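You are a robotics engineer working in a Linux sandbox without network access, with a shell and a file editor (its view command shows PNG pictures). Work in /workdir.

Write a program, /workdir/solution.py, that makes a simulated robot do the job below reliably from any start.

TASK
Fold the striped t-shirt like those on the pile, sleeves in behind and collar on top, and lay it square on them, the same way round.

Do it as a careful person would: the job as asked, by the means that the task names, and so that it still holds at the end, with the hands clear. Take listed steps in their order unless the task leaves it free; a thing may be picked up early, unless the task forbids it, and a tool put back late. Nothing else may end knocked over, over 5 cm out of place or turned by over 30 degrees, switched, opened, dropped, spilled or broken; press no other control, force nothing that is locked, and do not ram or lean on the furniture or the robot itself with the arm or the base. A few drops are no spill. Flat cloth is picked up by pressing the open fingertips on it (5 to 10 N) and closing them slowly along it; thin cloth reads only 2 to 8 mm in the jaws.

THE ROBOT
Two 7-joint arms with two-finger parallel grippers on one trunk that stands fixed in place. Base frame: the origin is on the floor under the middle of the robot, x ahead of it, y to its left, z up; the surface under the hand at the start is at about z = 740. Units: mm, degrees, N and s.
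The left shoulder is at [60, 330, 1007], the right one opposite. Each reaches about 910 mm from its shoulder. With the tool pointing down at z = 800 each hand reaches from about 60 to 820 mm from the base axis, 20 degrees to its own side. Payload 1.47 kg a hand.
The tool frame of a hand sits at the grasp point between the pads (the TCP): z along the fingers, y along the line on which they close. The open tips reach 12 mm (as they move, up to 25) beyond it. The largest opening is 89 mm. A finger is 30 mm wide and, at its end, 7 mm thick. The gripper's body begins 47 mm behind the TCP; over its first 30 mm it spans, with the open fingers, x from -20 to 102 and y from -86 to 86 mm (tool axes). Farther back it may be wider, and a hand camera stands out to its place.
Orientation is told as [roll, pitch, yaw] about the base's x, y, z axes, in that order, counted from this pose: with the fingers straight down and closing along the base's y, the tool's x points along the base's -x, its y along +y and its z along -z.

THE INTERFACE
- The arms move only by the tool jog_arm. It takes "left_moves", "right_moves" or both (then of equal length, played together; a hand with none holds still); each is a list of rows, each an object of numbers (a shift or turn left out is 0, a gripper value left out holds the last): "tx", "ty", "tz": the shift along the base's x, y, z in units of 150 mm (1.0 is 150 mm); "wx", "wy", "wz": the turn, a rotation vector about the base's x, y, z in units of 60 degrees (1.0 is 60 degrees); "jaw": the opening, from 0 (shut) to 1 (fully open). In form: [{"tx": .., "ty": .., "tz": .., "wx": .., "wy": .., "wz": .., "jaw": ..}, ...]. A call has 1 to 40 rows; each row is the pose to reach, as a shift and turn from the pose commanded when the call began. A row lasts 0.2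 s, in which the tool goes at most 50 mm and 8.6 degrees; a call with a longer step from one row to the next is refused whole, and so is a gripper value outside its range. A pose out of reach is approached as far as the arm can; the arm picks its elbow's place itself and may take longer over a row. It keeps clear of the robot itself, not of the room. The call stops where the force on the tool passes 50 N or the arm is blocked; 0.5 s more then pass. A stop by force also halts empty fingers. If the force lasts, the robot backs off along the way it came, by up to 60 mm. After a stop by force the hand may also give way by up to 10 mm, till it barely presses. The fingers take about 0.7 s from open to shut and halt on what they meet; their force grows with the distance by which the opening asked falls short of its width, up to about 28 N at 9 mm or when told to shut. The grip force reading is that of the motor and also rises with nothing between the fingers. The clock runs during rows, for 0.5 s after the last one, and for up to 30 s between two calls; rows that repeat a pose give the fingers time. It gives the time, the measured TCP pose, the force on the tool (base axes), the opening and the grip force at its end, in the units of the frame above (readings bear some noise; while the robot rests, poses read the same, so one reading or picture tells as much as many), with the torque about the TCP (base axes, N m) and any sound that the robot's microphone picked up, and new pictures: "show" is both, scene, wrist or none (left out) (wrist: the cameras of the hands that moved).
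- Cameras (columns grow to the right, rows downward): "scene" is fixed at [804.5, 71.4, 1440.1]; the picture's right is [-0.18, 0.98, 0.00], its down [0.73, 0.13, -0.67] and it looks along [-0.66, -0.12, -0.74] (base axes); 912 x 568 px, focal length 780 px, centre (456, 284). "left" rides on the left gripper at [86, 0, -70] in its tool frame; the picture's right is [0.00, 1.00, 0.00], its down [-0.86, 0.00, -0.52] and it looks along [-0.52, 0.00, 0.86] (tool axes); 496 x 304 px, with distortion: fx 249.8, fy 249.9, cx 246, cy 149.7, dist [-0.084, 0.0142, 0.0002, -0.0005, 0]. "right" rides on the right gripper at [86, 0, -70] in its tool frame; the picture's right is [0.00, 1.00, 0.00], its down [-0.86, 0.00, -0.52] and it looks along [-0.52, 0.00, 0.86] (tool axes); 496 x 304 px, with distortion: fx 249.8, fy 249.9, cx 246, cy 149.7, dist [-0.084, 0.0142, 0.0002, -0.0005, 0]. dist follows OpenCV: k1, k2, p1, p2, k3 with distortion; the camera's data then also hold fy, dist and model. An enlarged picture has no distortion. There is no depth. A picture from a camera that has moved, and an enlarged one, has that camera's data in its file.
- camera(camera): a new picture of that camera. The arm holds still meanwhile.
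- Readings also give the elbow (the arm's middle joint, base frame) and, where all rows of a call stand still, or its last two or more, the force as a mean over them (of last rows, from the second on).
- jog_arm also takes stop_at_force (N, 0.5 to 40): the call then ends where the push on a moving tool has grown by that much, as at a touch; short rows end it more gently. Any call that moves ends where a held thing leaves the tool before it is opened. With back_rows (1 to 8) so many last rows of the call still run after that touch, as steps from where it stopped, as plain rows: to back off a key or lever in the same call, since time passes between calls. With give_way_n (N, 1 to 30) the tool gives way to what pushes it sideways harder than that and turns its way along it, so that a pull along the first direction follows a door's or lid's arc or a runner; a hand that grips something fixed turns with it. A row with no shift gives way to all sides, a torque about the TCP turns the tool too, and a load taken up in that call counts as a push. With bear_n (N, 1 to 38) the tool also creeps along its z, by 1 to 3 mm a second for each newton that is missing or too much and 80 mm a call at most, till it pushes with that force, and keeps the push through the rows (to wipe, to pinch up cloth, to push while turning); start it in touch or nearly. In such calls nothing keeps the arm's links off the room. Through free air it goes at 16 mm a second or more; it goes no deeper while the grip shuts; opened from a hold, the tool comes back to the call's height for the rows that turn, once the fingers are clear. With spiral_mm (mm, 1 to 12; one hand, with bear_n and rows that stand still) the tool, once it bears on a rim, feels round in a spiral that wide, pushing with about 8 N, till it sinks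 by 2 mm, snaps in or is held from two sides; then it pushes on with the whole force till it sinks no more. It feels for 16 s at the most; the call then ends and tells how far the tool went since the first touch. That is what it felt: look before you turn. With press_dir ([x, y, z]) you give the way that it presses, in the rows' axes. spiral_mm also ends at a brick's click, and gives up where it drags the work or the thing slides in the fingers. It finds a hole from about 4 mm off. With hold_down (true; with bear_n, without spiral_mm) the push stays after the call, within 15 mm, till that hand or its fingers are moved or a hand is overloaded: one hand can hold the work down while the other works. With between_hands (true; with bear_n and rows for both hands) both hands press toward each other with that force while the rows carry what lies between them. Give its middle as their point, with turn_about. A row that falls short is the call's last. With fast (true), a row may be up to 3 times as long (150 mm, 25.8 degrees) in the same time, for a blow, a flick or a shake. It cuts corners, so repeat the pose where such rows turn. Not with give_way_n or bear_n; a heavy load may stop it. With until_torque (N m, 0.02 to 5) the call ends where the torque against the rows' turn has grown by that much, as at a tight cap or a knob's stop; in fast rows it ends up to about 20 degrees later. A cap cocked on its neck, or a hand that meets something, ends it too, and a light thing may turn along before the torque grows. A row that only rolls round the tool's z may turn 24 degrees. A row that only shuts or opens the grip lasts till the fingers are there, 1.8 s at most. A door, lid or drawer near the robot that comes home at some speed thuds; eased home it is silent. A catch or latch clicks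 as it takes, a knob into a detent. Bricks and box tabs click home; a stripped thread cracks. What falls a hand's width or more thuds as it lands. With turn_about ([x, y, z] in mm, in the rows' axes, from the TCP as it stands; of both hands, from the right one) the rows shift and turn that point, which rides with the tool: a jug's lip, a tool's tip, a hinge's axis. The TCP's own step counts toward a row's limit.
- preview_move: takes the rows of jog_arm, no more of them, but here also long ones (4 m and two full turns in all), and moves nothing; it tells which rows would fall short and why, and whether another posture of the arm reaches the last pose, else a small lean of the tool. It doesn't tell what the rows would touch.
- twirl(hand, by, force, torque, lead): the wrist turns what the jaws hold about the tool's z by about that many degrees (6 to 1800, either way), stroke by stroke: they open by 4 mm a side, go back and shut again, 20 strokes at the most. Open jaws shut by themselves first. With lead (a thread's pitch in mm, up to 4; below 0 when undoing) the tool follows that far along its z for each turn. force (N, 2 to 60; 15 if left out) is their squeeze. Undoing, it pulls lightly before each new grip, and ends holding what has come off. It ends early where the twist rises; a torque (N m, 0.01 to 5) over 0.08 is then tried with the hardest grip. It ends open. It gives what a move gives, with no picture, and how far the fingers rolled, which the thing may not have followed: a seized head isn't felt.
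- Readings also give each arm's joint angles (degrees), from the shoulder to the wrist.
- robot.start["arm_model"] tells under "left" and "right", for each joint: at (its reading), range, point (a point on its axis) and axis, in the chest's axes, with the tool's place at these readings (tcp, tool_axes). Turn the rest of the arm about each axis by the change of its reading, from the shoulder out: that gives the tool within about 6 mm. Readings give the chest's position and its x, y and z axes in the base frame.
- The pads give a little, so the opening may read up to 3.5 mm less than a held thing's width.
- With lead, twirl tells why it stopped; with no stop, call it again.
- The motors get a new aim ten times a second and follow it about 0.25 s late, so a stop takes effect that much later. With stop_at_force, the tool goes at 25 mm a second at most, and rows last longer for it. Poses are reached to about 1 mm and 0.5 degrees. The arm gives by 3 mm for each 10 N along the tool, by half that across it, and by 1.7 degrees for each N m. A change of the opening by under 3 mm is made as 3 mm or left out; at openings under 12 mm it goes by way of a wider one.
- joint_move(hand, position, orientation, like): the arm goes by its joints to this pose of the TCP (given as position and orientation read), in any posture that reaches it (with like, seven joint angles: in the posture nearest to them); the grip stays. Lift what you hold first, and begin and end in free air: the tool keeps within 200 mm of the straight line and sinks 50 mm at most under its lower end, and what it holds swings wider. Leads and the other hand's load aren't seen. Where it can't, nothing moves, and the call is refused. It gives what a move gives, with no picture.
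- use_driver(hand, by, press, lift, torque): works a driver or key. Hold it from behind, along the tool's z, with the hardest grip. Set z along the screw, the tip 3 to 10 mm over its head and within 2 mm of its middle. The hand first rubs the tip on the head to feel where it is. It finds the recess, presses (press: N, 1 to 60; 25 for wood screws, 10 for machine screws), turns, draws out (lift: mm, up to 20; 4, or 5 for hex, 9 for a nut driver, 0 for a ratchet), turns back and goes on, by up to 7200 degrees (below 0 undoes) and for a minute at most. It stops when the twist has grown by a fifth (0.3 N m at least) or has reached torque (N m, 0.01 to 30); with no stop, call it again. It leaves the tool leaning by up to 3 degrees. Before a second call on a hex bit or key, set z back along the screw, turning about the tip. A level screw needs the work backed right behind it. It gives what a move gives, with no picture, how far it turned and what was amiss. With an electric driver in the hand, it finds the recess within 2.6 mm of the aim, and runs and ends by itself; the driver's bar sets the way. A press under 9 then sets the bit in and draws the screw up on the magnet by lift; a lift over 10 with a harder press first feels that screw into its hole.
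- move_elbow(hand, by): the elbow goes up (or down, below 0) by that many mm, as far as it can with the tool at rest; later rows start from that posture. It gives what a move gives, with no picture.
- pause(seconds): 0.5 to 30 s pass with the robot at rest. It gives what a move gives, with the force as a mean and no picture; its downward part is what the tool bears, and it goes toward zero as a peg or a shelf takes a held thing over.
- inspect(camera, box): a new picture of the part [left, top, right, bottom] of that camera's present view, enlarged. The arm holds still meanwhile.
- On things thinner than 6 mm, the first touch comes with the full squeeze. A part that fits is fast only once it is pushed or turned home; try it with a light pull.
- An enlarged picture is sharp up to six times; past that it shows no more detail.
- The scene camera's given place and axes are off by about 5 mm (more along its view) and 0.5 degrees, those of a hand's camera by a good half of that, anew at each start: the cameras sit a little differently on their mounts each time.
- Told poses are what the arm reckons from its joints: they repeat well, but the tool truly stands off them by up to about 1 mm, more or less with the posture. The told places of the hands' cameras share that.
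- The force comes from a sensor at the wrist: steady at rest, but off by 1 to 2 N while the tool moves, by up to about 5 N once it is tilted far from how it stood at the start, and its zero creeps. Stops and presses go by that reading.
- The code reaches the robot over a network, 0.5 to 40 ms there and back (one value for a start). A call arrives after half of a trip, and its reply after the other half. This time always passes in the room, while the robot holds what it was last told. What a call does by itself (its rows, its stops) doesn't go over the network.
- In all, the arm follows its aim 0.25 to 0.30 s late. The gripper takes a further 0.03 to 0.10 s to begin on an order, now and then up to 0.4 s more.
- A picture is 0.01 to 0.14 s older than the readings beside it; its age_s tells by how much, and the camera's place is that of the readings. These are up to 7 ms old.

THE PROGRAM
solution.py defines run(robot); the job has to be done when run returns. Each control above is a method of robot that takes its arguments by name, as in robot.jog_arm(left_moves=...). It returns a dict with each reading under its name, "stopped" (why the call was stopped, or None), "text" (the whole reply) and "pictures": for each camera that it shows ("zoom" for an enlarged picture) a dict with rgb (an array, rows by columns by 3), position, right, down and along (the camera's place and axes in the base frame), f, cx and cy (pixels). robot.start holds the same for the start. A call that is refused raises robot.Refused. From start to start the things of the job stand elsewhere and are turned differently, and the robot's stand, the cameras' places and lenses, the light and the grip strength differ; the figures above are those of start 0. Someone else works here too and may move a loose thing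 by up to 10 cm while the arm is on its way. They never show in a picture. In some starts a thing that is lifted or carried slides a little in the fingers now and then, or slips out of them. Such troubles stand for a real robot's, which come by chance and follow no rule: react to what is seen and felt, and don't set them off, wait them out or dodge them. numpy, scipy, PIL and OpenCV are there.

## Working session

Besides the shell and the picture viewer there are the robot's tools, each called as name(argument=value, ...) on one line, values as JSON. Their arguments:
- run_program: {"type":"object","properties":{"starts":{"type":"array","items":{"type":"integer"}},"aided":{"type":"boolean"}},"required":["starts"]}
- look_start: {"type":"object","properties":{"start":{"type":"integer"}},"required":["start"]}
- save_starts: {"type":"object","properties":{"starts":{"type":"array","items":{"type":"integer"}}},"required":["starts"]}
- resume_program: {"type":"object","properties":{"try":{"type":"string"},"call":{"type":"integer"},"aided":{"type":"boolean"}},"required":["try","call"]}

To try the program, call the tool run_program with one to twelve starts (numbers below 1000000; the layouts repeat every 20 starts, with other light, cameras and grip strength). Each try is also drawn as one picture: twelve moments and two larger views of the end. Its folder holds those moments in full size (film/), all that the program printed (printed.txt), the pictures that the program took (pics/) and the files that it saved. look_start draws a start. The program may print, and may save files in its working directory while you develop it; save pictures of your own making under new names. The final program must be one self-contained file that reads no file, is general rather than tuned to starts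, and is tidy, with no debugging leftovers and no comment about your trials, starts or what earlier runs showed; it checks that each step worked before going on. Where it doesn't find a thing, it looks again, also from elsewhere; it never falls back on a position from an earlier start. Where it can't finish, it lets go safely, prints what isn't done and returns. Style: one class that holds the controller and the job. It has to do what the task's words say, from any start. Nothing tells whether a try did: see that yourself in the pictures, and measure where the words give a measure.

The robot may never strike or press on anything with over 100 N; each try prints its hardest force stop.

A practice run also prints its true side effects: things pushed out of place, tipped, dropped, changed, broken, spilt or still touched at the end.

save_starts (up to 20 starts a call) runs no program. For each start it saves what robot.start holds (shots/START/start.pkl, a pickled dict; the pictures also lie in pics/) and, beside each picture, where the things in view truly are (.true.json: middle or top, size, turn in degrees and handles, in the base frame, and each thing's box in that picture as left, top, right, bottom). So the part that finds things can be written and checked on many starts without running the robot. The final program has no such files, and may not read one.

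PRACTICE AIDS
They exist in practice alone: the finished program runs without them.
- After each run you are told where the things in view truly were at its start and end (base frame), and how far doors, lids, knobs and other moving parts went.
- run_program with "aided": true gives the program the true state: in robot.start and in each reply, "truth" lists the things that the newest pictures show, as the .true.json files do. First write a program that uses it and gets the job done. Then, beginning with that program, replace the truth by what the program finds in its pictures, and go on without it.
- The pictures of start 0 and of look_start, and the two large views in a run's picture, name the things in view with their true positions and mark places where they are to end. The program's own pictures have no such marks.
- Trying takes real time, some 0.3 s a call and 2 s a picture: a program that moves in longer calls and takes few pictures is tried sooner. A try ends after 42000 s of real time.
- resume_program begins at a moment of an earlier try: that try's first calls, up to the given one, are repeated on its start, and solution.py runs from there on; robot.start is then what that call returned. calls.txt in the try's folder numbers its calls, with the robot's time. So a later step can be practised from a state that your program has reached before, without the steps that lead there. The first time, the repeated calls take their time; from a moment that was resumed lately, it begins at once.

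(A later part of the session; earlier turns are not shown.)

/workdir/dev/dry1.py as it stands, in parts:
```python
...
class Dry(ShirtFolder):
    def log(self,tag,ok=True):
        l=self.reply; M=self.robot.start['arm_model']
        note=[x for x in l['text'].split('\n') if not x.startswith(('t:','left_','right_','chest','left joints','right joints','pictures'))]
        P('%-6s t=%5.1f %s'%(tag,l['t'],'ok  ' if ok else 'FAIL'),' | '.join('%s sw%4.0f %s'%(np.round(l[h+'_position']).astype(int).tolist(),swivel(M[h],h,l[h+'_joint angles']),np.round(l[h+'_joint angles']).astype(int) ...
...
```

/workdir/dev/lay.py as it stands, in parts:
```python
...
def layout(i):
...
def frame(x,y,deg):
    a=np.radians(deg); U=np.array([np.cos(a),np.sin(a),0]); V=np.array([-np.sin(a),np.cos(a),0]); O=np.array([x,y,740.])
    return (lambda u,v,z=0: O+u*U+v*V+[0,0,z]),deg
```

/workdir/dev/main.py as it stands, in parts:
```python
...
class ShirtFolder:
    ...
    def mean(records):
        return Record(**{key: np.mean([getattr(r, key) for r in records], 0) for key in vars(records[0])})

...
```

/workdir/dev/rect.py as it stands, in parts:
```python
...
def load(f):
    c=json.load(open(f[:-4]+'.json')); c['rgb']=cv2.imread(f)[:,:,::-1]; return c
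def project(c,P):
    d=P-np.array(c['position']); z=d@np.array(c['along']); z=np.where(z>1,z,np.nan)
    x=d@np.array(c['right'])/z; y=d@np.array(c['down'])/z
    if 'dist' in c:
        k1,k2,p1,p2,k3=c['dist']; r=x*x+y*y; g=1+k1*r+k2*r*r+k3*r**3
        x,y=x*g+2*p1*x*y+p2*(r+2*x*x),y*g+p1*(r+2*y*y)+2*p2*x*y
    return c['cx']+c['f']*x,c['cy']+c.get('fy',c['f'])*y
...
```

```bash
cd /workdir; sed -n 420,581p dev/main.py; cat dev/ends.py
```

```text
        edges = [self.extent(stations, *self.local(self.own_frame(g), g.points))[(side + 1) // 2] for g in sightings]
        return side * np.mean(edges, 0)

    def unmoved(self, sightings):
        """Whether the hands, close above the shirt, see it where it was last seen from higher up."""
        inside = self.grown(np.logical_and.reduce([g.mask for g in sightings]), -10)
        outside = ~self.grown(np.logical_or.reduce([g.view.cloth | ~g.view.seen for g in sightings]), 10)
        wrong = 0
        for hand in HANDS:
            view = self.view(hand, 8)
            steep = np.hypot(MAP_X - view.eye[0], MAP_Y - view.eye[1]) < 1.3 * (view.eye[2] - TABLE)
            wrong += (steep & self.grown(view.seen, -8) & np.where(view.cloth, outside, inside)).sum()
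        # Two looks from above that agree outweigh a small difference seen from here.
        return wrong < (4000 if self.seen_twice else 900)

    # ---- The job

    def is_folded(self, sightings, side):
        return self.side_edge(sightings, side).max() < self.pile.width / 2 + 22

    def fold_side(self, sightings, side, first):
        """Fold one side, with its sleeve, in behind."""
        frame = self.mean([self.own_frame(g) for g in sightings])
        # Folds spread while the shirt hangs, the outer one most, so they start narrower than the pile.
        half = self.pile.width / 2 - (6 if first else 10)
        at_shoulder, at_hem = HANDS[::side]
        grips = {at_shoulder: self.flat.length - 57, at_hem: 22}

        def rotation(hand, tilt):
            # The hand at the hem leans away from the other arm's shoulder.
            return self.turn('z', frame.angle) * self.turn('x', -side * tilt) * self.turn('y', 10 * (hand == at_hem))

        def way(inward, z, tilt, **more):
            tips = {h: self.place(frame, u, side * (half - inward), z) for h, u in grips.items()}
            return {**self.tilted(tips, rotation, tilt, -10, 45), **more}

        poses = way(0, 0, 0)
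        self.stand_by(0)
        self.travel(*({**{h: (tip + [0, 0, z], r) for h, (tip, r) in poses.items()}, 'gap': SIDE_PINCH}
                      for z in (170, 50)))
        if not (self.unmoved(sightings) and self.pinch(poses, SIDE_PINCH)):
            return self.let_go()
        # The sleeve is lifted just clear of the table, carried inward and set down, then the fold is laid over it.
        top = self.flat.span / 2 - half - RIDGE + 22
        lifting = [way(3, 15, 0), way(29, 60, 0), way(65, top - 32, 0), way(92, top - 4, 0),
                   way(130, top + 2, 10, step=20), way(115, top - 27, 15, step=20)]
        laying = [way(28, 34, 33, step=20), way(1, 13, 33, step=20), way(1, 16, 33)]
        if not self.move(*lifting, *laying, step=25):
            self.move(*laying, step=25)
        self.release(18)
        if not self.move(way(-29, 25, 33), way(-49, 80, 22), way(-44, 170, 0, step=44), step=20):
            self.rise(170)

    def crosswise(self, frame, u, z, tilt, gather=0, **more):
        """Both hands side by side on a line across a garment, tilted toward its collar.

        To gather, they roll inward a little, which keeps the hanging side folds shut.
        """
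        def rotation(hand, tilt):
            return (self.turn('z', frame.angle) * self.turn('y', -tilt)
                    * self.turn('x', -SIDE[hand] * (LEAN[hand] + 7 * gather)) * self.turn('z', 90))

        tips = {h: self.place(frame, u, SIDE[h] * (53 - 2.5 * gather), z) for h in HANDS}
        return {**self.tilted(tips, rotation, tilt, -15, 62, together=True), **more}

    def carry_to_pile(self, hang):
        """Take the hanging shirt over the pile's far edge, looking for the pile from there and from nearby."""
        pile = self.pile
        for beyond, tilt in ((0, 20), (-30, 20), (90, 20), (-130, 0)):
            arrived = self.move(self.crosswise(pile, pile.length + beyond, pile.height + hang + 30, tilt, 1), step=35)
            if not self.both_hold():
                return False
            if arrived and self.follow_pile():
                return True
        return False

    def lay_down(self, frame, height, hang):
        """Set the hanging ends down at a frame's far edge and lay the fold back toward its near edge."""
        # The fingertips stop short of that edge by the cloth between the jaws.
        end = HEM_SHARE * self.flat.length - hang + 9
        # The collar's half hangs a little toward the side that was folded first.
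        frame = self.shifted(frame, end, -5 * self.order[0])

        def way(u, z, tilt, gather=0, **more):
            return self.crosswise(frame, u, height + z, tilt, gather, **more)

        self.move(way(hang - 5, hang + 30, 20, 1), step=25)
        lowering = [way(hang - 8, hang, 20, 1), way(hang - 38, hang - 16, 18, 1), way(0.44 * hang, 0.63 * hang, 14, 1)]
        laying = [way(20, 48, 10, 0.3), way(0, 26, 8), way(-2, 28, 8)]
        if not self.move(*lowering, *laying, step=22):
            self.move(*laying, step=22)
        self.release(36)
        # A light pat flattens the fold, which the pinch leaves standing up.
        if self.move(way(-8, 32, 8), way(-18, 72, 6), way(28 - end, 62, 0, gap=24, rows=3), step=20):
            self.move(way(28 - end, 5, 0), step=12, stop_at_force=5)
        self.rise(height + 150)

    def fold_onto_pile(self, sightings):
        """Lift the strip by its middle and lay it on the pile, hem under and collar on top.

        Returns False where the strip has to be looked at again first.
        """
        strip = self.mean([self.measure(g, 0.06, 0.85) for g in sightings])
        gathered = self.flat.length - strip.length
        if gathered > 90 or strip.width < 0.75 * self.pile.width:
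            raise RuntimeError('the shirt lies crumpled')
        # A ridge left by a pinch that slipped needs little more cloth.
        gap = MIDDLE_PINCH if gathered < 25 else 45
        middle = HEM_SHARE * strip.length
        hang = middle - 0.4 * gap
        self.stand_by(90)
        self.travel(self.crosswise(strip, middle, 190, 0, gap=gap), self.crosswise(strip, middle, 65, 0))
        lifting = [self.crosswise(strip, middle, 25, 0), self.crosswise(strip, middle + 6, 100, 0, 1),
                   self.crosswise(strip, middle + 12, self.pile.height + hang + 30, 10, 1)]
        if not (self.unmoved(sightings) and self.pinch(self.crosswise(strip, middle, 8, 0), gap)
                and self.move(*lifting, step=30) and self.both_hold()):
            self.let_go()
            return False
        if not self.carry_to_pile(hang):
            trouble = 'the pile was not found again' if self.both_hold() else 'the shirt slipped'
            self.lay_down(self.shifted(strip, middle - hang, 0), 0, hang)
            raise RuntimeError(trouble + ', so the shirt is not on the pile')
        self.lay_down(self.pile, self.pile.height, hang)
        return True

    def check_pile(self):
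        """Compare the shirt on the pile with the one that was on top before."""
        pile = self.pile
        self.move({'left': (np.array([430, 150, TABLE + 235]), self.turn('z', self.yaw))})
        u, v = self.local(self.middle(pile), self.look_down_on(self.middle(pile), pile.height + 7).points)
        beyond = np.array([[-u.min(), u.max()], [-v.min(), v.max()]]) - [[pile.length / 2], [pile.span / 2]]
        if max(abs(beyond).max(), abs(beyond.sum(1)).max()) > TOLERANCE:
            raise RuntimeError('the shirt does not match the size and edges of the pile')

    def job(self):
        shirt, pile = self.search()
        self.pile = self.measure_pile(pile)
        sightings = self.look_at_shirt(self.own_frame(shirt))
        self.flat = self.mean([self.measure(g, 0.05, 0.5) for g in sightings])
        self.flat.span = 2 * np.mean([abs(self.local(self.own_frame(g), g.points)[1]).max() for g in sightings])
        # A fold draws the shirt toward its side, so far to the left the right side comes first.
        self.order = (-1, 1) if shirt.origin[1] > 100 else (1, -1)
        for _ in range(7):
            unfolded = [side for side in self.order if not self.is_folded(sightings, side)]
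            if unfolded:
                self.fold_side(sightings, unfolded[0], first=len(unfolded) == 2)
            elif self.fold_onto_pile(sightings):
                return self.check_pile()
            before, sightings = sightings[0], self.look_at_shirt(self.own_frame(sightings[0]))
            self.seen_twice = np.linalg.norm(sightings[0].origin - before.origin) < 6
        raise RuntimeError('the shirt could not be folded')

    def run(self):
        try:
            self.job()
        except (RuntimeError, self.robot.Refused) as error:
            print('Not done:', error)
            self.let_go()


def run(robot):
    ShirtFolder(robot).run()
import sys,glob,re; sys.path.insert(0,'/workdir/dev')
from rect import *; from lay import *
ims=[]
for d in sorted(glob.glob('/workdir/runs/%s_*'%sys.argv[1])):
    n=int(d.split('start')[1]); x,y,b=layout(n%20)[1]; G,_=frame(x,y,b)
    f=sorted(glob.glob(d+'/pics/*_right.png'))[-1]; c=load(f); s=1.6
    U,V=np.meshgrid(np.arange(130,-130,-1/s),np.arange(130,-130,-1/s),indexing='ij')
    P=G(0,0,48)+U[...,None]*(G(1,0)-G(0,0))+V[...,None]*(G(0,1)-G(0,0))
    u,v=project(c,P); im=cv2.remap(np.ascontiguousarray(c['rgb'][:,:,::-1]),np.nan_to_num(u,nan=-9).astype('f4'),np.nan_to_num(v,nan=-9).astype('f4'),cv2.INTER_CUBIC)
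    cv2.rectangle(im,(int((130-81.5)*s),int((130-89)*s)),(int((130+81.5)*s),int((130+89)*s)),(255,0,255),1)
    cv2.putText(im,str(n),(4,18),0,.6,(0,255,255),2); ims.append(im)
while len(ims)%4: ims.append(np.zeros_like(ims[0]))
cv2.imwrite('/workdir/dev/view.png',np.vstack([np.hstack(ims[i:i+4]) for i in range(0,len(ims),4)]))
```

```bash
cd /workdir; cp dev/main.py solution.py; python3 -c "import ast;ast.parse(open('solution.py').read())"; grep -n "truth\|open(\|imwrite\|print(" solution.py; md5sum solution.py dev/main.py
```

```text
576:            print('Not done:', error)
bc9010af33be2ada4b52c6beffc31b30  solution.py
bc9010af33be2ada4b52c6beffc31b30  dev/main.py
```

run_program(starts=[240,241,242,243,244,245,246,247,248,249])

```text
start 240: the program ran to its end; ended at 122 s after 61 calls; force stops 0; side effects: none; picture: runs/026_start240/film.png
truly, at the start (base frame, mm): striped t-shirt middle [461.0, -4.0, 742.0], its own corners (two of the hem, then the upper outer ends) [[267.0, 112.0, 742.0], [292.0, -156.0, 744.0], [568.0, -204.0, 743.0], [528.0, 212.0, 743.0]], the middle of its top edge [621.0, 11.0, 742.0], 100% lying open; folded striped t-shirt middle [414.0, -357.0, 770.0], turned -104.0 degrees; folded striped t-shirt middle [422.0, -363.0, 750.0], turned -107.0 degrees
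truly, at the end (base frame, mm): striped t-shirt middle [409.0, -355.0, 794.0], its own corners (two of the hem, then the upper outer ends) [[491.0, -351.0, 786.0], [468.0, -416.0, 784.0], [446.0, -314.0, 806.0], [447.0, -385.0, 786.0]], the middle of its top edge [497.0, -371.0, 782.0], 28% lying open; folded striped t-shirt middle [414.0, -357.0, 770.0], turned -104.0 degrees; folded striped t-shirt middle [422.0, -363.0, 750.0], turned -107.0 degrees

start 241: the program ran to its end; ended at 125 s after 63 calls; force stops 0; side effects: none; picture: runs/026_start241/film.png
truly, at the start (base frame, mm): striped t-shirt middle [544.0, -54.0, 742.0], its own corners (two of the hem, then the upper outer ends) [[354.0, 71.0, 742.0], [369.0, -198.0, 744.0], [642.0, -258.0, 743.0], [620.0, 160.0, 743.0]], the middle of its top edge [704.0, -45.0, 742.0], 100% lying open; folded striped t-shirt middle [512.0, -404.0, 770.0], turned -109.0 degrees; folded striped t-shirt middle [520.0, -410.0, 750.0], turned -111.0 degrees
truly, at the end (base frame, mm): striped t-shirt middle [509.0, -406.0, 795.0], its own corners (two of the hem, then the upper outer ends) [[586.0, -386.0, 797.0], [570.0, -452.0, 790.0], [562.0, -406.0, 801.0], [556.0, -420.0, 789.0]], the middle of its top edge [587.0, -439.0, 784.0], 30% lying open; folded striped t-shirt middle [512.0, -404.0, 770.0], turned -109.0 degrees; folded striped t-shirt middle [520.0, -410.0, 750.0], turned -111.0 degrees

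start 242: the program ran to its end; ended at 128 s after 61 calls; force stops 0; side effects: none; picture: runs/026_start242/film.png
truly, at the start (base frame, mm): striped t-shirt middle [500.0, 29.0, 742.0], its own corners (two of the hem, then the upper outer ends) [[298.0, 131.0, 742.0], [344.0, -134.0, 744.0], [622.0, -162.0, 743.0], [552.0, 250.0, 743.0]], the middle of its top edge [659.0, 56.0, 742.0], 100% lying open; folded striped t-shirt middle [350.0, -336.0, 770.0], turned -90.0 degrees; folded striped t-shirt middle [358.0, -333.0, 750.0], turned -92.0 degrees
truly, at the end (base frame, mm): striped t-shirt middle [350.0, -339.0, 795.0], its own corners (two of the hem, then the upper outer ends) [[437.0, -297.0, 786.0], [422.0, -377.0, 788.0], [399.0, -334.0, 803.0], [388.0, -353.0, 791.0]], the middle of its top edge [436.0, -337.0, 785.0], 28% lying open; folded striped t-shirt middle [350.0, -336.0, 770.0], turned -90.0 degrees; folded striped t-shirt middle [358.0, -333.0, 750.0], turned -92.0 degrees

start 243: the program ran to its end; ended at 127 s after 63 calls; force stops 0; side effects: none; picture: runs/026_start243/film.png
truly, at the start (base frame, mm): striped t-shirt middle [474.0, 64.0, 742.0], its own corners (two of the hem, then the upper outer ends) [[272.0, 165.0, 742.0], [318.0, -100.0, 744.0], [597.0, -127.0, 743.0], [525.0, 285.0, 743.0]], the middle of its top edge [633.0, 92.0, 742.0], 100% lying open; folded striped t-shirt middle [538.0, -367.0, 770.0], turned -116.0 degrees; folded striped t-shirt middle [546.0, -370.0, 750.0], turned -119.0 degrees
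truly, at the end (base frame, mm): striped t-shirt middle [527.0, -365.0, 793.0], its own corners (two of the hem, then the upper outer ends) [[613.0, -377.0, 785.0], [582.0, -424.0, 790.0], [567.0, -339.0, 799.0], [545.0, -406.0, 789.0]], the middle of its top edge [611.0, -396.0, 783.0], 29% lying open; folded striped t-shirt middle [538.0, -367.0, 770.0], turned -116.0 degrees; folded striped t-shirt middle [546.0, -370.0, 750.0], turned -119.0 degrees

start 244: the program ran to its end; ended at 126 s after 61 calls; force stops 0; side effects: none; picture: runs/026_start244/film.png
truly, at the start (base frame, mm): striped t-shirt middle [445.0, 73.0, 742.0], its own corners (two of the hem, then the upper outer ends) [[234.0, 155.0, 742.0], [306.0, -105.0, 744.0], [585.0, -105.0, 743.0], [474.0, 298.0, 743.0]], the middle of its top edge [601.0, 116.0, 742.0], 100% lying open; folded striped t-shirt middle [397.0, -356.0, 770.0], turned -95.0 degrees; folded striped t-shirt middle [405.0, -358.0, 750.0], turned -98.0 degrees
truly, at the end (base frame, mm): striped t-shirt middle [393.0, -359.0, 795.0], its own corners (two of the hem, then the upper outer ends) [[476.0, -352.0, 784.0], [447.0, -381.0, 799.0], [430.0, -334.0, 798.0], [429.0, -398.0, 790.0]], the middle of its top edge [479.0, -360.0, 783.0], 27% lying open; folded striped t-shirt middle [397.0, -356.0, 770.0], turned -95.0 degrees; folded striped t-shirt middle [405.0, -358.0, 750.0], turned -98.0 degrees

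start 245: the program ran to its end; ended at 127 s after 61 calls; force stops 0; side effects: none; picture: runs/026_start245/film.png
truly, at the start (base frame, mm): striped t-shirt middle [472.0, 24.0, 742.0], its own corners (two of the hem, then the upper outer ends) [[294.0, 164.0, 742.0], [286.0, -105.0, 744.0], [553.0, -187.0, 743.0], [565.0, 230.0, 743.0]], the middle of its top edge [632.0, 19.0, 742.0], 100% lying open; folded striped t-shirt middle [434.0, -376.0, 770.0], turned -78.0 degrees; folded striped t-shirt middle [442.0, -365.0, 750.0], turned -81.0 degrees; wicker basket middle [820.0, 490.0, 805.0], turned -87.0 degrees
truly, at the end (base frame, mm): striped t-shirt middle [427.0, -377.0, 794.0], its own corners (two of the hem, then the upper outer ends) [[489.0, -305.0, 782.0], [504.0, -400.0, 784.0], [452.0, -352.0, 795.0], [461.0, -403.0, 789.0]], the middle of its top edge [516.0, -352.0, 782.0], 28% lying open; folded striped t-shirt middle [434.0, -376.0, 770.0], turned -78.0 degrees; folded striped t-shirt middle [442.0, -365.0, 750.0], turned -81.0 degrees

start 246: the program ran to its end; ended at 127 s after 61 calls; force stops 0; side effects: none; picture: runs/026_start246/film.png
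truly, at the start (base frame, mm): striped t-shirt middle [467.0, 12.0, 742.0], its own corners (two of the hem, then the upper outer ends) [[272.0, 128.0, 742.0], [299.0, -140.0, 744.0], [574.0, -188.0, 743.0], [533.0, 228.0, 743.0]], the middle of its top edge [627.0, 27.0, 742.0], 100% lying open; folded striped t-shirt middle [404.0, -352.0, 770.0], turned -102.0 degrees; folded striped t-shirt middle [413.0, -358.0, 750.0], turned -104.0 degrees
truly, at the end (base frame, mm): striped t-shirt middle [400.0, -351.0, 794.0], its own corners (two of the hem, then the upper outer ends) [[499.0, -307.0, 788.0], [447.0, -419.0, 783.0], [428.0, -329.0, 790.0], [410.0, -403.0, 797.0]], the middle of its top edge [487.0, -363.0, 785.0], 27% lying open; folded striped t-shirt middle [404.0, -352.0, 770.0], turned -102.0 degrees; folded striped t-shirt middle [413.0, -358.0, 750.0], turned -104.0 degrees

start 247: the program ran to its end; ended at 120 s after 61 calls; force stops 0; side effects: none; picture: runs/026_start247/film.png
truly, at the start (base frame, mm): striped t-shirt middle [520.0, -23.0, 742.0], its own corners (two of the hem, then the upper outer ends) [[355.0, 132.0, 742.0], [323.0, -135.0, 744.0], [582.0, -241.0, 743.0], [631.0, 174.0, 743.0]], the middle of its top edge [679.0, -42.0, 742.0], 100% lying open; folded striped t-shirt middle [420.0, -390.0, 770.0], turned -88.0 degrees; folded striped t-shirt middle [428.0, -387.0, 750.0], turned -91.0 degrees
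truly, at the end (base frame, mm): striped t-shirt middle [412.0, -391.0, 794.0], its own corners (two of the hem, then the upper outer ends) [[477.0, -336.0, 805.0], [474.0, -405.0, 794.0], [439.0, -349.0, 803.0], [443.0, -405.0, 793.0]], the middle of its top edge [499.0, -387.0, 783.0], 28% lying open; folded striped t-shirt middle [420.0, -390.0, 770.0], turned -88.0 degrees; folded striped t-shirt middle [428.0, -387.0, 750.0], turned -91.0 degrees

start 248: the program ran to its end; ended at 133 s after 61 calls; force stops 0; side effects: none; picture: runs/026_start248/film.png
truly, at the start (base frame, mm): striped t-shirt middle [469.0, 123.0, 742.0], its own corners (two of the hem, then the upper outer ends) [[300.0, 273.0, 742.0], [277.0, 4.0, 744.0], [539.0, -93.0, 743.0], [575.0, 324.0, 743.0]], the middle of its top edge [630.0, 109.0, 742.0], 100% lying open; folded striped t-shirt middle [370.0, -228.0, 770.0], turned -122.0 degrees; folded striped t-shirt middle [378.0, -228.0, 750.0], turned -125.0 degrees
truly, at the end (base frame, mm): striped t-shirt middle [366.0, -223.0, 798.0], its own corners (two of the hem, then the upper outer ends) [[465.0, -240.0, 788.0], [414.0, -261.0, 788.0], [389.0, -234.0, 789.0], [368.0, -261.0, 810.0]], the middle of its top edge [439.0, -260.0, 788.0], 25% lying open; folded striped t-shirt middle [370.0, -228.0, 770.0], turned -122.0 degrees; folded striped t-shirt middle [378.0, -228.0, 750.0], turned -125.0 degrees

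start 249: the program ran to its end; ended at 112 s after 61 calls; force stops 0; side effects: none; picture: runs/026_start249/film.png
truly, at the start (base frame, mm): striped t-shirt middle [457.0, 6.0, 742.0], its own corners (two of the hem, then the upper outer ends) [[278.0, 145.0, 742.0], [272.0, -124.0, 744.0], [540.0, -205.0, 743.0], [549.0, 213.0, 743.0]], the middle of its top edge [617.0, 2.0, 742.0], 100% lying open; folded striped t-shirt middle [411.0, -368.0, 770.0], turned -92.0 degrees; folded striped t-shirt middle [419.0, -368.0, 750.0], turned -95.0 degrees
truly, at the end (base frame, mm): striped t-shirt middle [403.0, -372.0, 795.0], its own corners (two of the hem, then the upper outer ends) [[488.0, -323.0, 784.0], [477.0, -397.0, 792.0], [438.0, -342.0, 801.0], [422.0, -380.0, 790.0]], the middle of its top edge [488.0, -380.0, 783.0], 27% lying open; folded striped t-shirt middle [411.0, -368.0, 770.0], turned -92.0 degrees; folded striped t-shirt middle [419.0, -368.0, 750.0], turned -95.0 degrees
```

```bash
cd /workdir; cat runs/026_*/printed.txt; python3 dev/ends.py 026
```

```text
(no output)
```

View /workdir/dev/view.png

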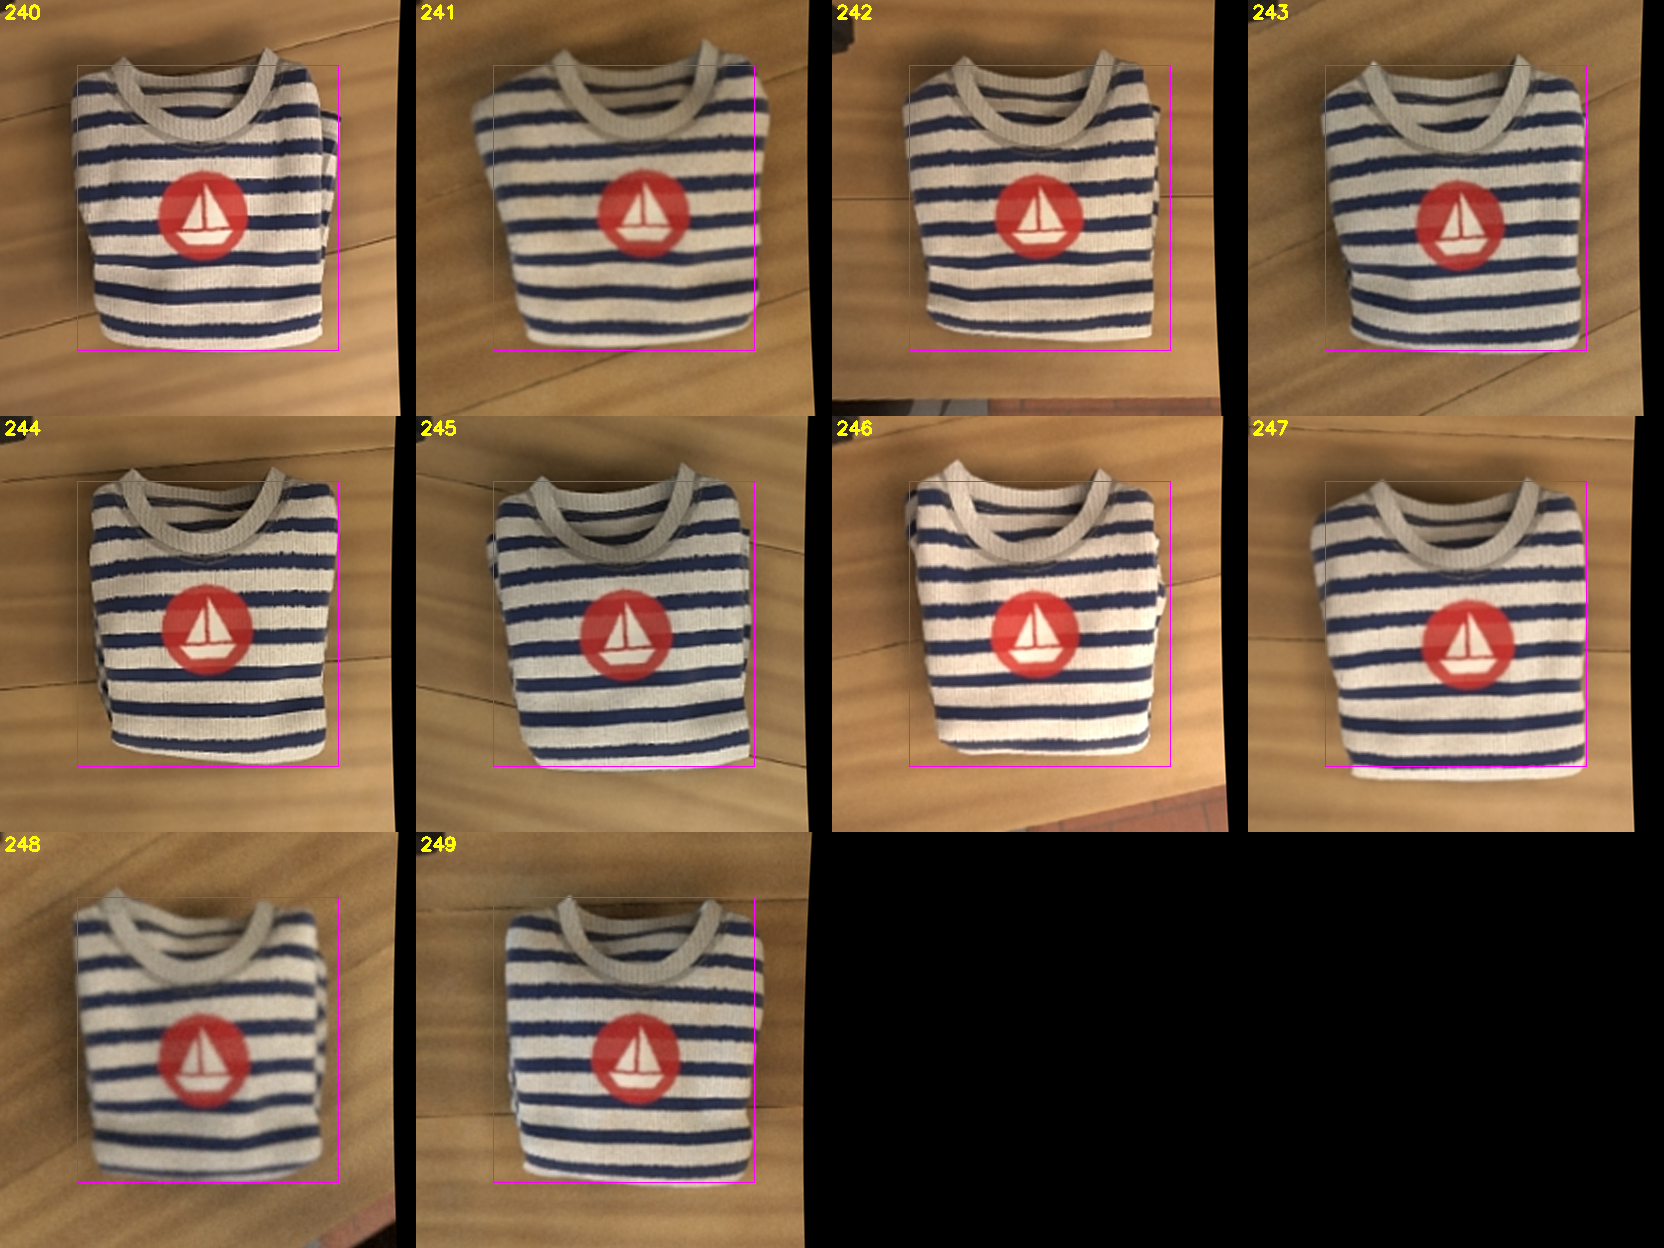

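```bash
cd /workdir; cat dev/lay.py dev/rect.py | head -60; cat > dev/meas.py <<'E'
import sys,glob; sys.path.insert(0,'/workdir/dev')
from rect import *; from lay import *
from scipy import ndimage
for d in sorted(glob.glob('/workdir/runs/%s_*'%sys.argv[1])):
    n=int(d.split('start')[1]); x,y,b=layout(n%20)[1]; G,_=frame(x,y,b)
    f=sorted(glob.glob(d+'/pics/*_right.png'))[-1]; c=load(f); s=2
    U,V=np.meshgrid(np.arange(125,-125,-1/s),np.arange(110,-110,-1/s),indexing='ij')
    P=G(0,0,48)+U[...,None]*(G(1,0)-G(0,0))+V[...,None]*(G(0,1)-G(0,0))
    u,v=project(c,P); im=cv2.remap(np.ascontiguousarray(c['rgb']),np.nan_to_num(u,nan=-9).astype('f4'),np.nan_to_num(v,nan=-9).astype('f4'),cv2.INTER_CUBIC).astype('f4')+6
    im=cv2.GaussianBlur(im,(0,0),1)
    w=np.log(im[...,0]/im[...,2]); ring=(abs(V)>102)&(abs(U)<70); ref=np.median(w[ring])
    core=(abs(V)<60)&(abs(U)<60); wl=np.median(w[core&(im.mean(2)>np.percentile(im.mean(2)[core],70))])
    m=ndimage.binary_fill_holes(ndimage.binary_opening(w<(ref+wl)/2,iterations=2)|core)
    L,_=ndimage.label(m); m=L==L[250,220]
    uu,vv=U[m],V[m]
    print(n,'width %.0f length %.0f | near %+.0f far %+.0f right %+.0f left %+.0f'%(np.ptp(vv),np.ptp(uu),-uu.min()-89,uu.max()-89,-vv.min()-81.5,vv.max()-81.5))
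E
python3 dev/meas.py 026
```

```text
import json,numpy as np
def layout(i):
    th={}
    for c in ['scene','left','right']:
        for t in json.load(open(f'/workdir/shots/{i}/pics/000_{c}.true.json'))['things']:
            th[(t['name'],t['centre'][2])]=t
    s=[t for t in th.values() if t['name']=='striped t-shirt'][0]
    c=np.array(s['own_corners']); hem=(c[0]+c[1])/2; d=np.array(s['neck'])-hem
    p=th[('folded striped t-shirt',770.)]
    return (hem[0],hem[1],np.degrees(np.arctan2(d[1],d[0]))),(p['centre'][0],p['centre'][1],p['yaw']+90)
def frame(x,y,deg):
    a=np.radians(deg); U=np.array([np.cos(a),np.sin(a),0]); V=np.array([-np.sin(a),np.cos(a),0]); O=np.array([x,y,740.])
    return (lambda u,v,z=0: O+u*U+v*V+[0,0,z]),deg
import json,sys,glob,cv2,numpy as np,os
def load(f):
    c=json.load(open(f[:-4]+'.json')); c['rgb']=cv2.imread(f)[:,:,::-1]; return c
def project(c,P):
    d=P-np.array(c['position']); z=d@np.array(c['along']); z=np.where(z>1,z,np.nan)
    x=d@np.array(c['right'])/z; y=d@np.array(c['down'])/z
    if 'dist' in c:
        k1,k2,p1,p2,k3=c['dist']; r=x*x+y*y; g=1+k1*r+k2*r*r+k3*r**3
        x,y=x*g+2*p1*x*y+p2*(r+2*x*x),y*g+p1*(r+2*y*y)+2*p2*x*y
    return c['cx']+c['f']*x,c['cy']+c.get('fy',c['f'])*y
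def top(c,z,x0,x1,y0,y1,s=1.5,grid=True):
    X,Y=np.meshgrid(np.arange(x1,x0,-1/s),np.arange(y1,y0,-1/s),indexing='ij')
    u,v=project(c,np.stack([X,Y,np.full_like(X,z)],-1))
    im=cv2.remap(np.ascontiguousarray(c['rgb'][:,:,::-1]),np.nan_to_num(u,nan=-9).astype('f4'),np.nan_to_num(v,nan=-9).astype('f4'),cv2.INTER_CUBIC)
    if grid:
        for x in range(int(x0//50+1)*50,int(x1),50):
            r=int((x1-x)*s); cv2.putText(im,str(x),(0,r),0,.4,(0,255,255),1); im[r,::4]=(0,255,0)
        for y in range(int(y0//50+1)*50,int(y1),50):
            k=int((y1-y)*s); cv2.putText(im,str(y),(k,10),0,.4,(0,255,255),1); im[::4,k]=(0,255,0)
    return im
if __name__=='__main__':
    run=sorted(glob.glob('/workdir/runs/%s*'%sys.argv[1]))[-1]
    z,x0,x1,y0,y1=map(float,sys.argv[2:7])
    ims=[top(load(glob.glob(run+'/pics/%03d_*.png'%int(n))[0]),z,x0,x1,y0,y1) for n in sys.argv[7:]]
    cv2.imwrite('/workdir/dev/view.png',np.hstack(ims))
240 width 168 length 190 | near +1 far +11 right +1 left +4
241 width 186 length 192 | near -2 far +16 right +9 left +14
242 width 161 length 182 | near -5 far +10 right -7 left +5
243 width 166 length 187 | near +2 far +6 right +0 left +3
244 width 156 length 186 | near -1 far +9 right +0 left -7
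245 width 166 length 194 | near +4 far +12 right -2 left +5
246 width 164 length 185 | near -6 far +14 right -2 left +3
247 width 174 length 190 | near +10 far +2 right +0 left +10
248 width 160 length 185 | near +1 far +6 right -7 left +4
249 width 162 length 184 | near +4 far +2 right +5 left -6
```

View /workdir/runs/026_start241/film.png

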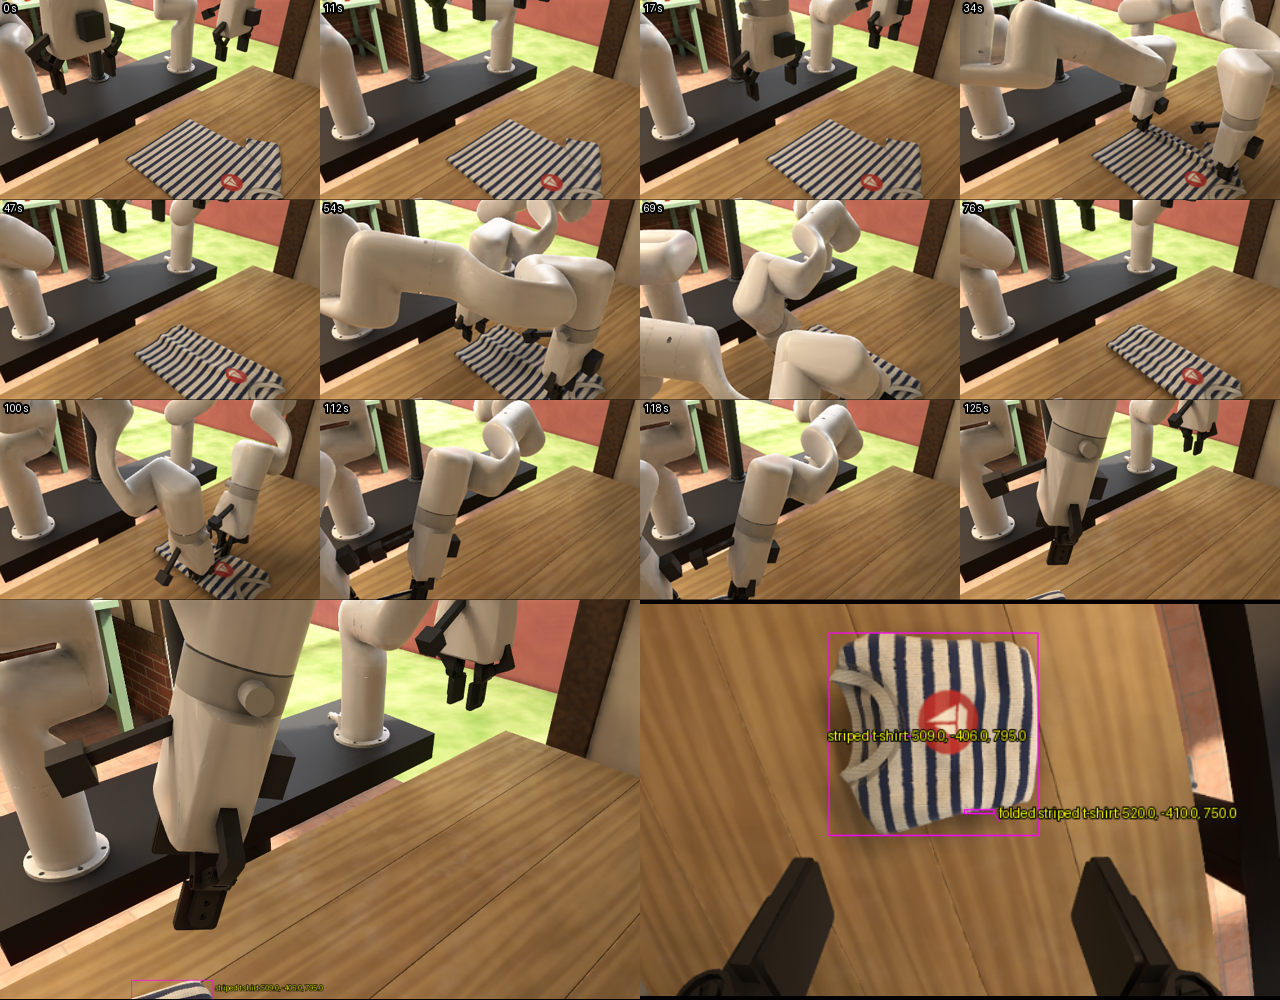

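run_program(starts=[250,251,252,253,254,255,256,257,258,259])

```text
start 250: the program ran to its end; ended at 137 s after 61 calls; force stops 0; side effects: none; picture: runs/027_start250/film.png
truly, at the start (base frame, mm): striped t-shirt middle [445.0, 166.0, 742.0], its own corners (two of the hem, then the upper outer ends) [[243.0, 268.0, 742.0], [289.0, 3.0, 744.0], [567.0, -25.0, 743.0], [496.0, 387.0, 743.0]], the middle of its top edge [604.0, 193.0, 742.0], 100% lying open; folded striped t-shirt middle [512.0, -228.0, 770.0], turned -85.0 degrees; folded striped t-shirt middle [521.0, -222.0, 750.0], turned -87.0 degrees; wicker basket middle [820.0, 590.0, 805.0], turned -87.0 degrees
truly, at the end (base frame, mm): striped t-shirt middle [504.0, -225.0, 795.0], its own corners (two of the hem, then the upper outer ends) [[578.0, -196.0, 788.0], [577.0, -248.0, 789.0], [528.0, -216.0, 788.0], [547.0, -258.0, 807.0]], the middle of its top edge [588.0, -208.0, 782.0], 27% lying open; folded striped t-shirt middle [512.0, -228.0, 770.0], turned -85.0 degrees; folded striped t-shirt middle [521.0, -222.0, 750.0], turned -87.0 degrees

start 251: the program ran to its end; ended at 126 s after 61 calls; force stops 0; side effects: none; picture: runs/027_start251/film.png
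truly, at the start (base frame, mm): striped t-shirt middle [453.0, 42.0, 742.0], its own corners (two of the hem, then the upper outer ends) [[267.0, 172.0, 742.0], [274.0, -97.0, 744.0], [546.0, -164.0, 743.0], [534.0, 254.0, 743.0]], the middle of its top edge [613.0, 47.0, 742.0], 100% lying open; folded striped t-shirt middle [453.0, -363.0, 770.0], turned -90.0 degrees; folded striped t-shirt middle [461.0, -361.0, 750.0], turned -93.0 degrees
truly, at the end (base frame, mm): striped t-shirt middle [449.0, -367.0, 795.0], its own corners (two of the hem, then the upper outer ends) [[529.0, -327.0, 789.0], [518.0, -400.0, 788.0], [478.0, -338.0, 797.0], [470.0, -414.0, 791.0]], the middle of its top edge [537.0, -364.0, 782.0], 27% lying open; folded striped t-shirt middle [453.0, -363.0, 770.0], turned -90.0 degrees; folded striped t-shirt middle [461.0, -361.0, 750.0], turned -93.0 degrees

start 252: the program ran to its end; ended at 131 s after 61 calls; force stops 0; side effects: none; picture: runs/027_start252/film.png
truly, at the start (base frame, mm): striped t-shirt middle [487.0, 41.0, 742.0], its own corners (two of the hem, then the upper outer ends) [[286.0, 146.0, 742.0], [327.0, -120.0, 744.0], [605.0, -152.0, 743.0], [541.0, 261.0, 743.0]], the middle of its top edge [646.0, 65.0, 742.0], 100% lying open; folded striped t-shirt middle [517.0, -367.0, 770.0], turned -97.0 degrees; folded striped t-shirt middle [525.0, -370.0, 750.0], turned -99.0 degrees
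truly, at the end (base frame, mm): striped t-shirt middle [511.0, -368.0, 796.0], its own corners (two of the hem, then the upper outer ends) [[587.0, -348.0, 788.0], [568.0, -399.0, 785.0], [560.0, -364.0, 802.0], [558.0, -378.0, 783.0]], the middle of its top edge [597.0, -384.0, 782.0], 28% lying open; folded striped t-shirt middle [517.0, -367.0, 770.0], turned -97.0 degrees; folded striped t-shirt middle [525.0, -370.0, 750.0], turned -99.0 degrees

start 253: the program ran to its end; ended at 123 s after 61 calls; force stops 0; side effects: none; picture: runs/027_start253/film.png
truly, at the start (base frame, mm): striped t-shirt middle [519.0, 16.0, 742.0], its own corners (two of the hem, then the upper outer ends) [[321.0, 126.0, 742.0], [355.0, -141.0, 744.0], [632.0, -180.0, 743.0], [578.0, 234.0, 743.0]], the middle of its top edge [678.0, 36.0, 742.0], 100% lying open; folded striped t-shirt middle [437.0, -376.0, 770.0], turned -90.0 degrees; folded striped t-shirt middle [445.0, -374.0, 750.0], turned -92.0 degrees
truly, at the end (base frame, mm): striped t-shirt middle [437.0, -381.0, 795.0], its own corners (two of the hem, then the upper outer ends) [[519.0, -349.0, 788.0], [495.0, -390.0, 797.0], [466.0, -334.0, 800.0], [460.0, -407.0, 803.0]], the middle of its top edge [520.0, -383.0, 782.0], 27% lying open; folded striped t-shirt middle [437.0, -376.0, 770.0], turned -90.0 degrees; folded striped t-shirt middle [445.0, -374.0, 750.0], turned -92.0 degrees

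start 254: the program ran to its end; ended at 122 s after 61 calls; force stops 0; side effects: none; picture: runs/027_start254/film.png
truly, at the start (base frame, mm): striped t-shirt middle [448.0, 45.0, 742.0], its own corners (two of the hem, then the upper outer ends) [[241.0, 135.0, 742.0], [302.0, -127.0, 744.0], [581.0, -139.0, 743.0], [486.0, 268.0, 743.0]], the middle of its top edge [605.0, 82.0, 742.0], 100% lying open; folded striped t-shirt middle [366.0, -347.0, 770.0], turned -125.0 degrees; folded striped t-shirt middle [374.0, -346.0, 750.0], turned -127.0 degrees
truly, at the end (base frame, mm): striped t-shirt middle [362.0, -350.0, 794.0], its own corners (two of the hem, then the upper outer ends) [[432.0, -370.0, 787.0], [404.0, -396.0, 794.0], [419.0, -345.0, 801.0], [384.0, -366.0, 785.0]], the middle of its top edge [435.0, -401.0, 781.0], 29% lying open; folded striped t-shirt middle [366.0, -347.0, 770.0], turned -125.0 degrees; folded striped t-shirt middle [374.0, -346.0, 750.0], turned -127.0 degrees

start 255: the program ran to its end; ended at 119 s after 61 calls; force stops 0; side effects: none; picture: runs/027_start255/film.png
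truly, at the start (base frame, mm): striped t-shirt middle [487.0, 82.0, 742.0], its own corners (two of the hem, then the upper outer ends) [[292.0, 196.0, 742.0], [321.0, -72.0, 744.0], [597.0, -117.0, 743.0], [552.0, 299.0, 743.0]], the middle of its top edge [648.0, 99.0, 742.0], 100% lying open; folded striped t-shirt middle [433.0, -292.0, 770.0], turned -79.0 degrees; folded striped t-shirt middle [441.0, -281.0, 750.0], turned -82.0 degrees; wicker basket middle [870.0, 540.0, 805.0], turned -87.0 degrees
truly, at the end (base frame, mm): striped t-shirt middle [427.0, -298.0, 796.0], its own corners (two of the hem, then the upper outer ends) [[478.0, -222.0, 782.0], [501.0, -322.0, 782.0], [474.0, -265.0, 798.0], [463.0, -317.0, 787.0]], the middle of its top edge [514.0, -278.0, 782.0], 28% lying open; folded striped t-shirt middle [433.0, -292.0, 770.0], turned -79.0 degrees; folded striped t-shirt middle [441.0, -281.0, 750.0], turned -82.0 degrees

start 256: the program ran to its end; ended at 116 s after 61 calls; force stops 0; side effects: none; picture: runs/027_start256/film.png
truly, at the start (base frame, mm): striped t-shirt middle [496.0, 13.0, 742.0], its own corners (two of the hem, then the upper outer ends) [[299.0, 123.0, 742.0], [333.0, -144.0, 744.0], [610.0, -184.0, 743.0], [557.0, 231.0, 743.0]], the middle of its top edge [656.0, 33.0, 742.0], 100% lying open; folded striped t-shirt middle [379.0, -311.0, 770.0], turned -115.0 degrees; folded striped t-shirt middle [387.0, -314.0, 750.0], turned -118.0 degrees
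truly, at the end (base frame, mm): striped t-shirt middle [373.0, -315.0, 794.0], its own corners (two of the hem, then the upper outer ends) [[446.0, -332.0, 784.0], [422.0, -358.0, 793.0], [428.0, -298.0, 802.0], [405.0, -346.0, 796.0]], the middle of its top edge [449.0, -354.0, 782.0], 29% lying open; folded striped t-shirt middle [379.0, -311.0, 770.0], turned -115.0 degrees; folded striped t-shirt middle [387.0, -314.0, 750.0], turned -118.0 degrees

start 257: the program ran to its end; ended at 123 s after 61 calls; force stops 0; side effects: none; picture: runs/027_start257/film.png
truly, at the start (base frame, mm): striped t-shirt middle [474.0, 22.0, 742.0], its own corners (two of the hem, then the upper outer ends) [[273.0, 127.0, 742.0], [314.0, -139.0, 744.0], [592.0, -171.0, 743.0], [528.0, 242.0, 743.0]], the middle of its top edge [633.0, 46.0, 742.0], 100% lying open; folded striped t-shirt middle [482.0, -309.0, 770.0], turned -108.0 degrees; folded striped t-shirt middle [490.0, -315.0, 750.0], turned -111.0 degrees
truly, at the end (base frame, mm): striped t-shirt middle [475.0, -309.0, 794.0], its own corners (two of the hem, then the upper outer ends) [[551.0, -309.0, 790.0], [541.0, -348.0, 793.0], [525.0, -282.0, 804.0], [506.0, -320.0, 786.0]], the middle of its top edge [559.0, -335.0, 782.0], 28% lying open; folded striped t-shirt middle [482.0, -309.0, 770.0], turned -108.0 degrees; folded striped t-shirt middle [490.0, -315.0, 750.0], turned -111.0 degrees

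start 258: the program ran to its end; ended at 121 s after 61 calls; force stops 0; side effects: none; picture: runs/027_start258/film.png
truly, at the start (base frame, mm): striped t-shirt middle [450.0, 54.0, 742.0], its own corners (two of the hem, then the upper outer ends) [[253.0, 164.0, 742.0], [287.0, -103.0, 744.0], [564.0, -143.0, 743.0], [511.0, 272.0, 743.0]], the middle of its top edge [610.0, 74.0, 742.0], 100% lying open; folded striped t-shirt middle [444.0, -358.0, 770.0], turned -93.0 degrees; folded striped t-shirt middle [452.0, -358.0, 750.0], turned -95.0 degrees
truly, at the end (base frame, mm): striped t-shirt middle [436.0, -357.0, 794.0], its own corners (two of the hem, then the upper outer ends) [[508.0, -322.0, 788.0], [501.0, -396.0, 800.0], [467.0, -331.0, 800.0], [474.0, -350.0, 789.0]], the middle of its top edge [523.0, -357.0, 782.0], 28% lying open; folded striped t-shirt middle [444.0, -358.0, 770.0], turned -92.0 degrees; folded striped t-shirt middle [452.0, -358.0, 750.0], turned -95.0 degrees

start 259: the program ran to its end; ended at 111 s after 61 calls; force stops 0; side effects: none; picture: runs/027_start259/film.png
truly, at the start (base frame, mm): striped t-shirt middle [470.0, -37.0, 742.0], its own corners (two of the hem, then the upper outer ends) [[295.0, 107.0, 742.0], [281.0, -162.0, 744.0], [547.0, -250.0, 743.0], [568.0, 167.0, 743.0]], the middle of its top edge [630.0, -45.0, 742.0], 100% lying open
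truly, at the end (base frame, mm): striped t-shirt middle [344.0, -417.0, 794.0], its own corners (two of the hem, then the upper outer ends) [[405.0, -390.0, 789.0], [419.0, -417.0, 790.0], [376.0, -372.0, 805.0], [377.0, -404.0, 794.0]], the middle of its top edge [426.0, -403.0, 782.0], 27% lying open; folded striped t-shirt middle [354.0, -413.0, 770.0], turned -80.0 degrees; folded striped t-shirt middle [363.0, -402.0, 750.0], turned -82.0 degrees
```

```bash
cd /workdir; md5sum solution.py dev/main.py; echo "printed:"; cat runs/027_*/printed.txt; python3 dev/meas.py 027; python3 dev/ends.py 027
```

```text
bc9010af33be2ada4b52c6beffc31b30  solution.py
bc9010af33be2ada4b52c6beffc31b30  dev/main.py
printed:
250 width 166 length 184 | near +3 far +3 right -4 left +7
251 width 158 length 188 | near -2 far +12 right -2 left -2
252 width 171 length 190 | near +5 far +7 right +0 left +8
253 width 160 length 179 | near -6 far +7 right -3 left +0
254 width 164 length 184 | near -6 far +12 right +6 left -5
255 width 170 length 192 | near -1 far +16 right +6 left +2
256 width 172 length 186 | near +3 far +4 right +4 left +5
257 width 165 length 190 | near +3 far +8 right +4 left -2
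258 width 164 length 184 | near +2 far +4 right +2 left -2
259 width 160 length 184 | near +8 far -2 right +4 left -8
```

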